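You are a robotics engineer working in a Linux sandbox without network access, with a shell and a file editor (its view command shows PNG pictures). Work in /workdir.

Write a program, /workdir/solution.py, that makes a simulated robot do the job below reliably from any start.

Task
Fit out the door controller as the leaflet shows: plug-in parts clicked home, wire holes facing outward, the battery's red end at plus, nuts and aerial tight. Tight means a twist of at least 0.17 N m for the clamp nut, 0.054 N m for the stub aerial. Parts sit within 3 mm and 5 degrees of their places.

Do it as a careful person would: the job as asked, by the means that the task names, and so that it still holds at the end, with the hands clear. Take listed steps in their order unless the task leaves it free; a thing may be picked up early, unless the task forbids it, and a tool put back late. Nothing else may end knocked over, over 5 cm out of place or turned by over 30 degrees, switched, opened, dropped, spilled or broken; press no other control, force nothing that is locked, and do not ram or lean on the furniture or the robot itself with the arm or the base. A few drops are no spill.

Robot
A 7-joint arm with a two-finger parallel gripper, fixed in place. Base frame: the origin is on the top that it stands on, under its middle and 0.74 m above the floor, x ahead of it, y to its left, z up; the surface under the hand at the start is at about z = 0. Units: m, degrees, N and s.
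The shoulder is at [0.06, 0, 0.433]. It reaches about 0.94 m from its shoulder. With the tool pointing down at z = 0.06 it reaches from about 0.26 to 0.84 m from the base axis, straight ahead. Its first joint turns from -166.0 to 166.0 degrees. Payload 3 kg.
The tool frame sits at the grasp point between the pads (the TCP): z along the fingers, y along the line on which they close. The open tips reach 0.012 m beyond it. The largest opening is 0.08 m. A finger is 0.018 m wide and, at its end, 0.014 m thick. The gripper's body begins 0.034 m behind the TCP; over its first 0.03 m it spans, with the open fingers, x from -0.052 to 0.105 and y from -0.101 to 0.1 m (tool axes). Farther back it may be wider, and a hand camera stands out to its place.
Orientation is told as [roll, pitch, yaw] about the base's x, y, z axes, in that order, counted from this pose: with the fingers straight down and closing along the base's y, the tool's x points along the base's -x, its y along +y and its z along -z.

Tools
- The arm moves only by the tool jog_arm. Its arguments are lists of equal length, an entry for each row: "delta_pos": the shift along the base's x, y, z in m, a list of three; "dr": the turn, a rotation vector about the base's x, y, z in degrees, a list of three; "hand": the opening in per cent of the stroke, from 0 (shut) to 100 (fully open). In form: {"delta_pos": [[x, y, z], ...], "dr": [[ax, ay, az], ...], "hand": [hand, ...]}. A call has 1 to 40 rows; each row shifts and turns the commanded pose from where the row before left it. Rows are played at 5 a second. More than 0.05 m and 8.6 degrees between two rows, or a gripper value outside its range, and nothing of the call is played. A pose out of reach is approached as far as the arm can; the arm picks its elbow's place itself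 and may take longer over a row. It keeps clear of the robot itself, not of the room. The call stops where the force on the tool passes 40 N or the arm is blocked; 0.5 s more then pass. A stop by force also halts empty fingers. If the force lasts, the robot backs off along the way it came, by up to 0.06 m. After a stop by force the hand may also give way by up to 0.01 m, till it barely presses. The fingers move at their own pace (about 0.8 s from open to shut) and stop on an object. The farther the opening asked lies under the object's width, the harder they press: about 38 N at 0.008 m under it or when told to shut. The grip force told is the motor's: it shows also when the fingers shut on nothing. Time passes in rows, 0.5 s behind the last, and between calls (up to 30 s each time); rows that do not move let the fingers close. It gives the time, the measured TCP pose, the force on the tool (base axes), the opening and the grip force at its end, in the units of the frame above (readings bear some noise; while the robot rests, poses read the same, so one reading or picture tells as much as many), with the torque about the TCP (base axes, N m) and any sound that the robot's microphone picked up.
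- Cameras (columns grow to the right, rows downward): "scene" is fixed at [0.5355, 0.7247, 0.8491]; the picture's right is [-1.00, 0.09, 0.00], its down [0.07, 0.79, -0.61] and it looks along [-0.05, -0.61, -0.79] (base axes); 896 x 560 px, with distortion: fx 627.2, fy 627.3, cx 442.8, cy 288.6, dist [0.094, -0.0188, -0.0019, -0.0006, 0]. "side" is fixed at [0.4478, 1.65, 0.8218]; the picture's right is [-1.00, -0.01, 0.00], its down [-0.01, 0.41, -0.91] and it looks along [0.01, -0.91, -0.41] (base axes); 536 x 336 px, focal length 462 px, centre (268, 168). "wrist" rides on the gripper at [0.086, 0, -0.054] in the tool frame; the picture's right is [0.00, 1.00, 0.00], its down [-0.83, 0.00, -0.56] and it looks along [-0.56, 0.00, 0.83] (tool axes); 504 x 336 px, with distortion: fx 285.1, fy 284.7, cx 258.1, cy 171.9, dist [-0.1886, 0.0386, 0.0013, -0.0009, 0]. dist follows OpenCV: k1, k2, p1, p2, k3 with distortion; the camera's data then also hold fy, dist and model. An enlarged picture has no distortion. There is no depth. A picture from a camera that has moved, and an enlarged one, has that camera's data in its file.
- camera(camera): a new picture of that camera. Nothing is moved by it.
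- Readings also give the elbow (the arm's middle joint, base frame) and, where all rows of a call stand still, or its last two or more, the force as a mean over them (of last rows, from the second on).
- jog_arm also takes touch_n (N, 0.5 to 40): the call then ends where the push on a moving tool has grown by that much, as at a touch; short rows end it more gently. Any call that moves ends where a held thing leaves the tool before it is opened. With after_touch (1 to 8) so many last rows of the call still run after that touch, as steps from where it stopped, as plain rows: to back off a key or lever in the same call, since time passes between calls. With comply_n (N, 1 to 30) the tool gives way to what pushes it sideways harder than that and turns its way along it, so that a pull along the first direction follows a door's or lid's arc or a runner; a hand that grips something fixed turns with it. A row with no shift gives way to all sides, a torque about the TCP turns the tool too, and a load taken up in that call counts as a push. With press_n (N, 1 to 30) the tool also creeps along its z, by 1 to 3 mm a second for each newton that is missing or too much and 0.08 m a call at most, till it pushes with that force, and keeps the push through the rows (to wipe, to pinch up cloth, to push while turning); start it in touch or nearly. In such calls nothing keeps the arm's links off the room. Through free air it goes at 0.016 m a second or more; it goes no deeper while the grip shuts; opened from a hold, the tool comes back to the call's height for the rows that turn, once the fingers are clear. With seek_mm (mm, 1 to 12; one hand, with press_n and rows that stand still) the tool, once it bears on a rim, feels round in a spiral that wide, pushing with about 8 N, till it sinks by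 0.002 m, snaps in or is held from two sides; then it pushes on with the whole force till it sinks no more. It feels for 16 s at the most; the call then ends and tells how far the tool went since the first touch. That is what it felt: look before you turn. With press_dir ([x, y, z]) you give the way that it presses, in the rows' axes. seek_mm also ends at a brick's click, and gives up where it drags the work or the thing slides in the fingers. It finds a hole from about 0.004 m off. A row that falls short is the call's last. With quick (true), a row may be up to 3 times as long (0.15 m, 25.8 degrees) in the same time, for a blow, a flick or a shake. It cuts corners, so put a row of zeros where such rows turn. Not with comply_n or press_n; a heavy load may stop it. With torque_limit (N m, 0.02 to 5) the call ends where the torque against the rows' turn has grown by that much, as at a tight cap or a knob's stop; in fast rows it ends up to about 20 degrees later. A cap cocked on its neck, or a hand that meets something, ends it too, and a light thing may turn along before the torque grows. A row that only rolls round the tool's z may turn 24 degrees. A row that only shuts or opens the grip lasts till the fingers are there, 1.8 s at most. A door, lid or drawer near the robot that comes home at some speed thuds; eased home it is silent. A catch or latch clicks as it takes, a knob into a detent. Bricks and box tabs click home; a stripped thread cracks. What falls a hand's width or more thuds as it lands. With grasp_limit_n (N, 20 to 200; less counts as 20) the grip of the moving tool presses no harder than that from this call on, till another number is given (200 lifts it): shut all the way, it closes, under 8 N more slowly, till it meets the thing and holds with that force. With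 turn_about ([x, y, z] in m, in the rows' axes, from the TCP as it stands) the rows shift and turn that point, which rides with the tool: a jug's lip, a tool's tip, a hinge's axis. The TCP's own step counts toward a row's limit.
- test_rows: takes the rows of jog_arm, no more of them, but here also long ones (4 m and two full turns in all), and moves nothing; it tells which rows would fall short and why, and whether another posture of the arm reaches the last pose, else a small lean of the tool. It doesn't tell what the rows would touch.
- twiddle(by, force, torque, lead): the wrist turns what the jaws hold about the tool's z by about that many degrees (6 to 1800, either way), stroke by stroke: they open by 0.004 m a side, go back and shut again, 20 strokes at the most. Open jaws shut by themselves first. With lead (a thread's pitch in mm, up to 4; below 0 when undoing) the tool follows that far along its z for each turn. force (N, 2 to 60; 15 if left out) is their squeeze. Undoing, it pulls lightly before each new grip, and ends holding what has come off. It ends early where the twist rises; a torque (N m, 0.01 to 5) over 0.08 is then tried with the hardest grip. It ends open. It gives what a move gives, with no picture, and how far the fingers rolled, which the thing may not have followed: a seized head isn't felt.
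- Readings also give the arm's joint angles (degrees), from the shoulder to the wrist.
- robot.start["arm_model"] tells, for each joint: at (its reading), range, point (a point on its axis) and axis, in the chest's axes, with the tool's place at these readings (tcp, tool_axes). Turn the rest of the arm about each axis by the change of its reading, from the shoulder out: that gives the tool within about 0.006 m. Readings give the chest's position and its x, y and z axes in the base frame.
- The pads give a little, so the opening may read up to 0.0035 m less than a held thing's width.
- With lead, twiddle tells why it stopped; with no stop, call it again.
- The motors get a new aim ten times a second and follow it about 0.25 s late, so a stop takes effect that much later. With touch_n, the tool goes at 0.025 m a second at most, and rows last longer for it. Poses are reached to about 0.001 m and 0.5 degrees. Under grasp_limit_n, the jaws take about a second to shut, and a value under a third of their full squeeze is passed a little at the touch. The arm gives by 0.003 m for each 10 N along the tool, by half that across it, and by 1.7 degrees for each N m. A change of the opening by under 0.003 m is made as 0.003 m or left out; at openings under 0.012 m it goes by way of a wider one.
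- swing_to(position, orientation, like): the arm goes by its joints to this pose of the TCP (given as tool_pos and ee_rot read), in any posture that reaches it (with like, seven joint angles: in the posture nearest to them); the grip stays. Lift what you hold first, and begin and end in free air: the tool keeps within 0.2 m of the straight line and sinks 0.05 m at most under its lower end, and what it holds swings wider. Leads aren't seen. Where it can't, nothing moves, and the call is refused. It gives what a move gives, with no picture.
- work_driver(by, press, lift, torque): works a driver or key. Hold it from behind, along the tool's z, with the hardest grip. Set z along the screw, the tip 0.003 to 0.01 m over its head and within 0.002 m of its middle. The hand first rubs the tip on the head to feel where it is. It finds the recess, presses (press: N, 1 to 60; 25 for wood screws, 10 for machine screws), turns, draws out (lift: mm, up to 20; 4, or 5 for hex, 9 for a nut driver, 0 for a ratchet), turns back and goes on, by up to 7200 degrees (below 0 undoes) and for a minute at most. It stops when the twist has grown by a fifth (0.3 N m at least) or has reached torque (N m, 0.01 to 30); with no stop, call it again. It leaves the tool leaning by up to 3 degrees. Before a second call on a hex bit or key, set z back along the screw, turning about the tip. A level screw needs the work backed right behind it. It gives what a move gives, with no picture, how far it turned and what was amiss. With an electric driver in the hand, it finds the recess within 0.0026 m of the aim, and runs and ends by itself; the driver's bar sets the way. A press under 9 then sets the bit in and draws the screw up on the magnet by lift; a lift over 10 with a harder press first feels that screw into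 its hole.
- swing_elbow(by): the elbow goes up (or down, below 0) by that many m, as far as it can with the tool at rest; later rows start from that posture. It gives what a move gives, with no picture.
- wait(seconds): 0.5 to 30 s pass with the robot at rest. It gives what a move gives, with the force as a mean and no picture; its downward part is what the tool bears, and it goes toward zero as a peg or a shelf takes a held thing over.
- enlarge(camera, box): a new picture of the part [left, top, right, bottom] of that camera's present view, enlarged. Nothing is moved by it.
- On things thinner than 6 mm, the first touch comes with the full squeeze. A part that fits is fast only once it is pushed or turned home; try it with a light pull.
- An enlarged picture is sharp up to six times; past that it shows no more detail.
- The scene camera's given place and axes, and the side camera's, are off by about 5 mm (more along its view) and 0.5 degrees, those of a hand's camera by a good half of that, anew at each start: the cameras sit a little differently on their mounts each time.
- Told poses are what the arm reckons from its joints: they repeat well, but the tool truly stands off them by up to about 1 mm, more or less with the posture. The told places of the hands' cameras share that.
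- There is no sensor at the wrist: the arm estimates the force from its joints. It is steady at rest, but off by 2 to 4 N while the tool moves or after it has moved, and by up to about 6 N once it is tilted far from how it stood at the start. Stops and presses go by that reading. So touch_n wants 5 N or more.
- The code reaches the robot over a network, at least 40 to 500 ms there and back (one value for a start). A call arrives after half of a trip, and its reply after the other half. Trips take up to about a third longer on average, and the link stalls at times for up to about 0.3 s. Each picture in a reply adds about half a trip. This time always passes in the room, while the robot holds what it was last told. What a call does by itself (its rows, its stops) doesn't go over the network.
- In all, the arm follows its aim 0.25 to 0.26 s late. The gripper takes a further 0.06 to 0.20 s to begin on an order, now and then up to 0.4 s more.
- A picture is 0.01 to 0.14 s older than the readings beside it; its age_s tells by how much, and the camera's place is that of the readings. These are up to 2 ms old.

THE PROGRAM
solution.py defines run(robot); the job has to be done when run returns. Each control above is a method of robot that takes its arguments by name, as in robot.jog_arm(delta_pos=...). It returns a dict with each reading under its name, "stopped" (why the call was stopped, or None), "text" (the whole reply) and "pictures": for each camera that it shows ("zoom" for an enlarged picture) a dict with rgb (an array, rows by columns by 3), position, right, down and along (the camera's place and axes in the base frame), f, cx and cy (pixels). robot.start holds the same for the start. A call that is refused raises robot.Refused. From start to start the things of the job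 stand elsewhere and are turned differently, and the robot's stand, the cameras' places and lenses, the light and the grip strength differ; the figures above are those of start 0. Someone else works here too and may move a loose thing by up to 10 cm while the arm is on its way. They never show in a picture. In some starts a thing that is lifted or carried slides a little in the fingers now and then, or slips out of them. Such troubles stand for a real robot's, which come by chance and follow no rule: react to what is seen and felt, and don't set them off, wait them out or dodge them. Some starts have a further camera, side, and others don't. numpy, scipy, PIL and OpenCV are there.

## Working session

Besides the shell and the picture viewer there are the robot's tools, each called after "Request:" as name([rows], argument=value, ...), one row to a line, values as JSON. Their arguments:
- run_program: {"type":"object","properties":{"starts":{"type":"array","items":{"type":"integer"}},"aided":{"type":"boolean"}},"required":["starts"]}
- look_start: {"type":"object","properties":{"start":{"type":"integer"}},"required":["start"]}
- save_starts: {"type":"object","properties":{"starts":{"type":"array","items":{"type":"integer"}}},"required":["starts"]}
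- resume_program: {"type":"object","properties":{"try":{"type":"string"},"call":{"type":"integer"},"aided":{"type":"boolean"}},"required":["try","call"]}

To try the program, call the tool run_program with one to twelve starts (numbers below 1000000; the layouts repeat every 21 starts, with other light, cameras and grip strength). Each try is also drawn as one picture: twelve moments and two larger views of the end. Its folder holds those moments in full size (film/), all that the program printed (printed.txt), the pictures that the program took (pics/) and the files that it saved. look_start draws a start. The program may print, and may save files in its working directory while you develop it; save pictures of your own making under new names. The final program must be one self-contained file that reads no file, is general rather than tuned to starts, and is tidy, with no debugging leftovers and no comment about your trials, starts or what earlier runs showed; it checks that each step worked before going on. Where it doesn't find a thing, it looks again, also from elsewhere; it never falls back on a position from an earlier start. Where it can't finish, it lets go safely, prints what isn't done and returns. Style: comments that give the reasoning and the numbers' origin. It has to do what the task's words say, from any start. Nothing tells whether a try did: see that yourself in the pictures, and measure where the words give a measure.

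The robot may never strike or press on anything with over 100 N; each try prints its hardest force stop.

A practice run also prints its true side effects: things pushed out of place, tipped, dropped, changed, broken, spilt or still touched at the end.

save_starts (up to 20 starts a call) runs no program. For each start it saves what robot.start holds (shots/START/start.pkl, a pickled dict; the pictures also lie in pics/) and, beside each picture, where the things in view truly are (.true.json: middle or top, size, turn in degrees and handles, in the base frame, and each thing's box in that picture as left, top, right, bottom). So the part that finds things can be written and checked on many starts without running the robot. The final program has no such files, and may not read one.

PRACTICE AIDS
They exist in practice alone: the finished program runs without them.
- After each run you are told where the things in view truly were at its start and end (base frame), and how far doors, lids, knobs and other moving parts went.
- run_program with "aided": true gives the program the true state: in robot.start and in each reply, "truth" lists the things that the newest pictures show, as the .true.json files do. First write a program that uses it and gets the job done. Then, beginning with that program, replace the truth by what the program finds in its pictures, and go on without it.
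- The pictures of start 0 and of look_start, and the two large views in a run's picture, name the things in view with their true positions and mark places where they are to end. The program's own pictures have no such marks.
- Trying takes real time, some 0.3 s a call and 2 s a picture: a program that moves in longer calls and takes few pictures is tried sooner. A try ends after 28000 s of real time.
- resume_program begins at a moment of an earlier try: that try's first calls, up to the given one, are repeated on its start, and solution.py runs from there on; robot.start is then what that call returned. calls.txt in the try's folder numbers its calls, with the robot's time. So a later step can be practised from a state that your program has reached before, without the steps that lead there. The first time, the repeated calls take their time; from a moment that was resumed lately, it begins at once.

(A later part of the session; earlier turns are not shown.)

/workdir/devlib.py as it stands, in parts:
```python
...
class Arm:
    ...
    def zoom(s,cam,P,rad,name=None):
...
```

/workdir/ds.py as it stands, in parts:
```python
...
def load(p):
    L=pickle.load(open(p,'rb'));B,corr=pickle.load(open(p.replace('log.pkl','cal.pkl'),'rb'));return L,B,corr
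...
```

View /workdir/v/m3.png

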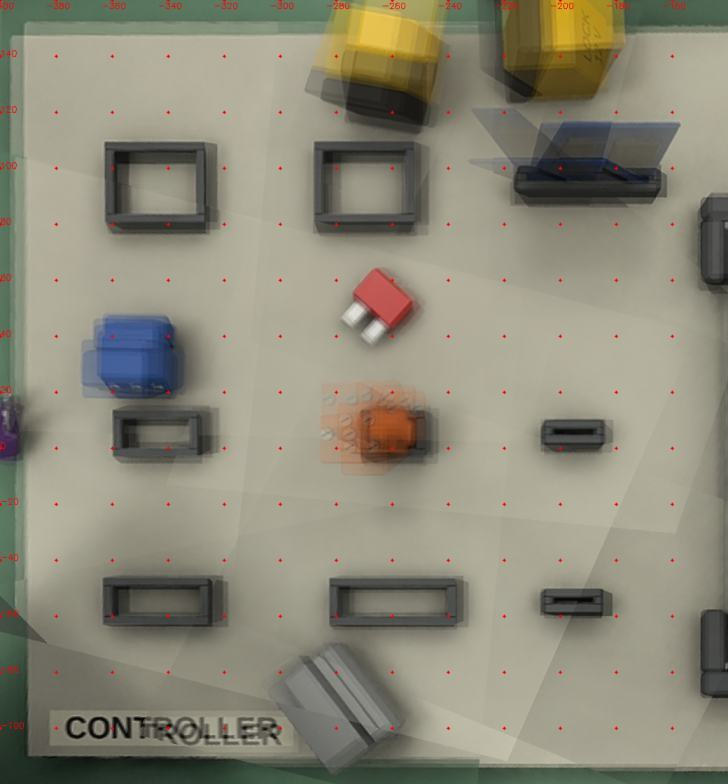

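```bash
cd /workdir; python3 - <<'E'
import glob,json,numpy as np,cv2
ims=[cv2.imread(f'runs/030_start{n}/film.png')[600:] for n in (222,227)];cv2.imwrite('v/ends.png',np.vstack(ims))
fs=sorted(glob.glob('runs/030_start220/pics/*zoom.png'),key=lambda f:int(f.split('/')[-1].split('_')[0]))
out=[]
for f in fs:
    j=json.load(open(f.replace('.png','.json')));n=int(f.split('/')[-1].split('_')[0])
    p=np.array(j['position']);a=np.array(j['along'])+np.array(j['right'])*(252-j['cx'])/j['f']+np.array(j['down'])*(168-j['cy'])/j['f']
    g=p+a*(0.012-p[2])/a[2]
    if j['f']>500 and p[2]>0.15: out.append(f'{n}:{g[0]:.2f},{g[1]:.2f}')
print(' '.join(out))
E
cat src/i_table.py | sed -n 1,78p
```

```text
68:0.28,0.04 69:0.28,-0.06 70:0.28,-0.14 72:0.28,0.05 73:0.28,-0.06 78:0.29,-0.07 79:0.29,-0.16 81:0.29,0.05 82:0.29,-0.06 87:0.29,0.05 88:0.29,-0.06 89:0.29,-0.16 92:0.28,0.05 93:0.28,-0.06 94:0.28,-0.17 96:0.28,0.05 97:0.28,-0.06 108:0.29,-0.06 109:0.29,-0.16 116:0.34,0.36 118:0.33,0.36 121:0.20,0.42 123:0.19,0.42 125:0.32,0.41 128:0.32,0.42 134:0.32,-0.45 136:0.31,-0.45 139:0.29,-0.37 141:0.30,-0.38 143:0.32,-0.45 145:0.31,-0.45 148:0.29,-0.38 150:0.30,-0.38 152:0.33,0.25 154:0.33,0.24 166:0.61,0.48 168:0.60,0.48 170:0.60,0.47 176:0.67,0.44 178:0.66,0.45 183:0.32,-0.44 185:0.32,-0.44 187:0.31,-0.37 190:0.30,-0.37 194:0.37,0.13 196:0.37,0.14 202:0.10,-0.29 213:0.10,-0.29 215:0.09,-0.29 231:0.20,0.24 233:0.19,0.24 235:0.42,0.36 237:0.42,0.35 243:0.51,-0.39 246:0.51,-0.39 250:0.39,0.10 253:0.40,0.08 256:0.60,0.48 258:0.60,0.48 260:0.59,0.47 262:0.67,0.44 264:0.66,0.45 268:0.58,0.27 271:0.57,0.28 274:0.62,0.49 276:0.63,0.48 280:0.61,0.46 283:0.67,0.31 286:0.66,0.31 348:0.65,0.50 350:0.66,0.51 352:0.67,0.49 355:0.67,0.48 357:0.67,0.33 360:0.67,0.34 363:0.67,0.45 365:0.66,0.45 367:0.67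,0.31 369:0.66,0.31 371:0.48,0.41 373:0.48,0.42 419:0.64,0.50 421:0.65,0.49 424:0.54,0.26 426:0.55,0.26 428:0.52,0.36 430:0.51,0.36 433:0.64,0.30 437:0.64,0.30 439:0.58,0.27 442:0.57,0.28 445:0.61,0.31 447:0.61,0.31 476:0.14,-0.40 479:0.14,-0.41 482:0.14,-0.41 534:0.14,-0.40 536:0.13,-0.41 539:0.14,-0.41 563:0.14,-0.40 565:0.14,-0.40 612:0.23,0.38 622:0.23,0.38 624:0.24,0.38 654:0.20,0.42 685:0.33,0.24 708:0.23,0.38 710:0.23,0.38 765:0.37,0.38 767:0.37,0.39 787:0.28,0.07 790:0.28,0.07 791:0.28,0.07 823:0.27,0.38 825:0.28,0.38 828:0.28,0.38 1019:0.40,-0.33 1057:0.33,-0.08 1060:0.32,-0.04 1109:0.66,0.51 1111:0.66,0.52 1113:0.67,0.50 1115:0.66,0.49 1117:0.66,0.48 1121:0.67,0.47 1125:0.51,0.32 1127:0.51,0.31 1130:0.67,0.33 1132:0.67,0.33 1134:0.66,0.31 1137:0.66,0.30 1196:0.65,0.50 1198:0.65,0.50 1200:0.66,0.45 1204:0.66,0.44 1207:0.56,0.26 1210:0.55,0.26 1212:0.52,0.36 1214:0.52,0.35 1216:0.57,0.27 1219:0.58,0.27 1221:0.60,0.30 1224:0.60,0.30


# ---------------------------------------------------------------- the table from above

CELL = 3 * MM
TALLEST = 0.076  # the clamp's top is the highest place that a part can lie on
# The cells of the plan in the board's frame, at about half the height of a part that lies on the table.
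CELLS = np.stack([*np.meshgrid(np.arange(-220, 220) * CELL, np.arange(-160, 140) * CELL), np.full((300, 440), 0.012)], -1)


def disc(diameter):
    return cv2.getStructuringElement(cv2.MORPH_ELLIPSE, (int(diameter / CELL) | 1,) * 2)


def sight(view, grid, room):
    """How well a view shows each cell: best from straight above, not at all behind the fingers or something tall."""
    coarse = room.in_sight(view.eye, grid[2::4, 2::4]).astype(np.uint8)
    free = cv2.resize(cv2.erode(coarse, None), grid.shape[1::-1], interpolation=cv2.INTER_NEAREST) | (grid[..., 2] > 0.05)
    return (unit(view.eye - grid)[..., 2] ** 4 * free * sample(view, uncovered(view), grid) * view.shows(grid, 4)).astype(np.float32)


def table_and_clutter(views, white, board, room):
    """The cells of the table top, and how far each cell lies inside the rim of loose cloth or another big coloured thing."""
    grid = apply(board, CELLS * [1, 1, 0])
    weight, mat, plain = np.full(grid.shape[:2], 1e-9), 0, 0
    for view in views:
        share = sight(view, grid, room)
        shade = shades(sample(view, cv2.GaussianBlur(view.rgb, (0, 0), 1.5), grid) / white)
        green = (misfit(shade, 'mat') < 2.5) & (shade[..., 2] > 0.06)
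        weight, mat, plain = weight + share, mat + share * green, plain + share * (green | (np.hypot(shade[..., 1], shade[..., 2]) < 0.16))
    mat = cv2.morphologyEx((mat > 0.5 * weight).astype(np.uint8), cv2.MORPH_OPEN, disc(0.03))
    table = cv2.fillConvexPoly(np.zeros_like(mat), cv2.convexHull(cv2.findNonZero(mat)), 1)
    # No part is wide enough to hold a disc of 45 mm; the circuit board is green but known.
    coloured = (plain < 0.15 * weight) & (weight > 1e-6) & (room.height(grid, 8) < 0.015)
    heap = cv2.morphologyEx(cv2.morphologyEx(coloured.astype(np.uint8), cv2.MORPH_CLOSE, disc(0.01)), cv2.MORPH_OPEN, disc(0.045))
    return cv2.erode(table, disc(0.02)) > 0, CELL * cv2.distanceTransform(heap, cv2.DIST_L2, 5)


def heaped(inside):
    """The height of cloth: domes as high as half their width, with sides no steeper than 2 to 1, and 0.16 m at most."""
    domes = [r ** 2 - (CELL * ndimage.distance_transform_edt(inside < r)) ** 2 for r in np.arange(0.01, min(inside.max(), 0.16), 0.005)]
    return np.minimum(2 * inside, np.sqrt(np.max([0 * inside] + domes, 0)))


def strange_edges(view, things):
    """An image that marks the edges which none of the known things explains."""
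    scale = view.f / view.eye[2] * MM
    known = 1 - uncovered(view)
    for shape, T in things:
        if shape in (BOARD, CHASSIS):
            # The second piece is the label or the circuit board, whose print is no news.
            cv2.fillConvexPoly(known, outline(view, apply(T, shape.pieces[1].corners)), 1, shift=4)
            for piece in shape.pieces:
                for a, b in view.project(apply(T, piece.edges)).clip(-9000, 9000).astype(int).tolist():
                    cv2.line(known, a, b, 1)
        else:
            cv2.fillConvexPoly(known, outline(view, apply(T, shape.corners)), 1, shift=4)
    u, v = view.edges[0].round().astype(int).T
    image = np.zeros(known.shape, np.float32)
    image[v, u] = view.edges[2] * scale * (cv2.dilate(known, np.ones((2 * int(2.5 * scale) + 1,) * 2, np.uint8))[v, u] == 0)
    return cv2.GaussianBlur(image, (0, 0), 1.5 * scale)


class Glance:
    """What a view shows on the cells of the plan, set against the things that never move."""

    def __init__(self, view, white, board, things, room):
        grid = apply(board, CELLS)
        grid[..., 2] = np.clip(room.height(grid), grid[..., 2], TALLEST)
        share = sight(view, grid, room)
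        self.view, self.cells = view, np.nonzero(share)
        self.pixels = tuple(view.project(grid[self.cells]).round().astype(np.int16).T[::-1])
        shade, ground = backdrop(view, white, things, 2.5 * MM * view.f / view.eye[2])
        self.share, self.shade, self.ground = share[self.cells], shade[self.pixels], ground[self.pixels]
        # The folds of coloured cloth are edges too, but of no part.
        self.edges = strange_edges(view, things)[self.pixels] * (np.abs(self.shade[:, 1]) < 0.16)
```

View /workdir/v/ends.png

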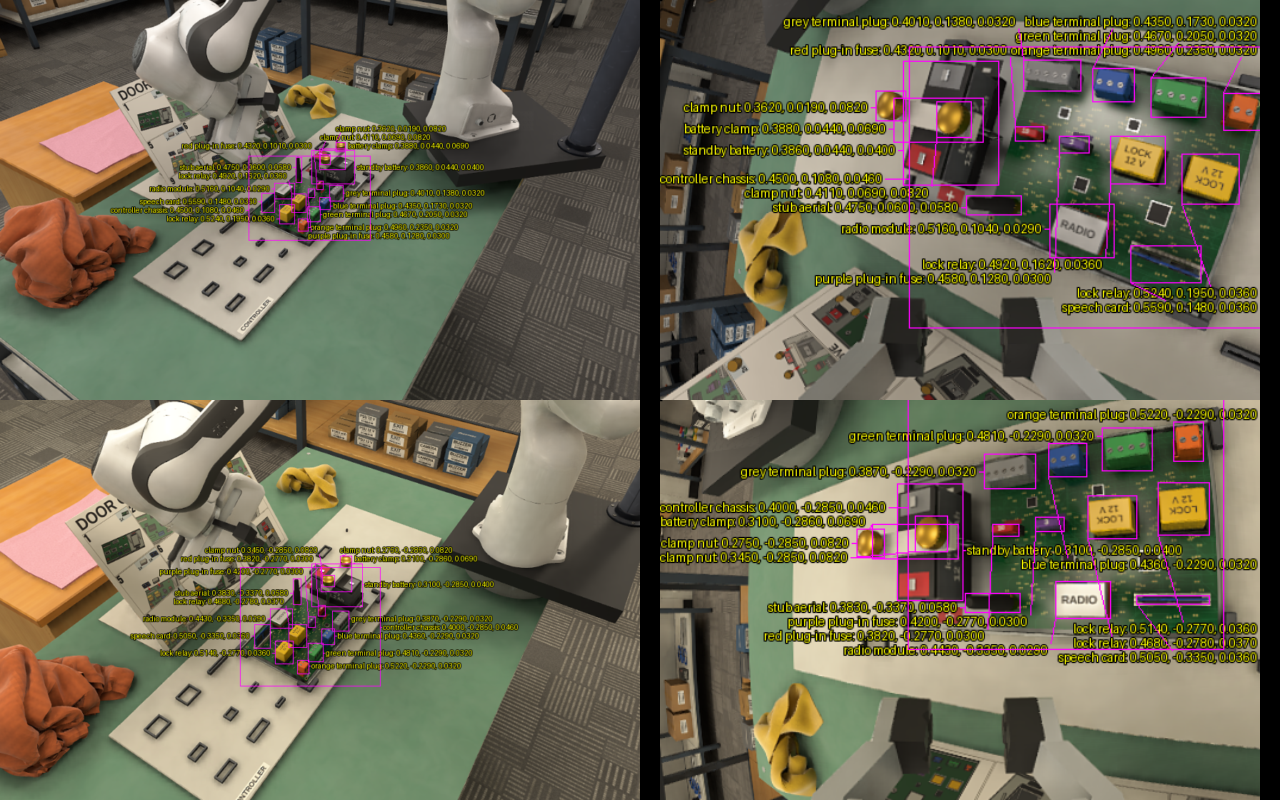

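```bash
cd /workdir; md5sum solution.py bak/solution_final2.py; wc -l solution.py; python3 -m py_compile solution.py && echo ok; grep -n -i -E "open\(|pickle|imwrite|np\.save|truth|debug|start [0-9]|trial|earlier run" solution.py | head -20; ls runs | tail -15
```

```text
828a950fe99858fef5c247e907d73c4a  solution.py
828a950fe99858fef5c247e907d73c4a  bak/solution_final2.py
2557 solution.py
ok
029_start18
029_start211
029_start217
029_start3
029_start9
030_start220
030_start221
030_start222
030_start223
030_start224
030_start225
030_start226
030_start227
030_start228
030_start229
```

```bash
cd /workdir; for s in 220 221 222 223 224 225 226 227 228 229; do echo "=== $s"; tail -n 14 runs/030_start$s/printed.txt | cut -c1-220; done
```

```text
=== 220
relay: something is in the way of the part
battery clamp: there is no way to take the part
battery clamp: there is no way to take the part
battery clamp: there is no way to take the part
battery clamp: there is no way to take the part
battery clamp: there is no way to take the part
battery clamp: there is no way to take the part
Not done: red fuse, battery clamp, clamp nut, clamp nut
=== 221
All parts are fitted.
=== 222
blue plug: the part is not where it was
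relay: the part has given way between the pads
speech card: the hand is held back
clamp nut: the hand has wandered off, perhaps with the board
All parts are fitted.
=== 223
grey plug: the part is not where it was
blue plug: the part slipped out of the fingers
All parts are fitted.
=== 224
purple fuse: the part is not where it was
All parts are fitted.
=== 225
green plug: the part is not where it was
relay: the part is not where it was
relay: the part has given way between the pads
All parts are fitted.
=== 226
All parts are fitted.
=== 227
speech card: the hand is held back
All parts are fitted.
=== 228
relay: the fingers met something above the part
speech card: the part slipped out of the fingers
All parts are fitted.
=== 229
relay: the part has given way between the pads
All parts are fitted.
```

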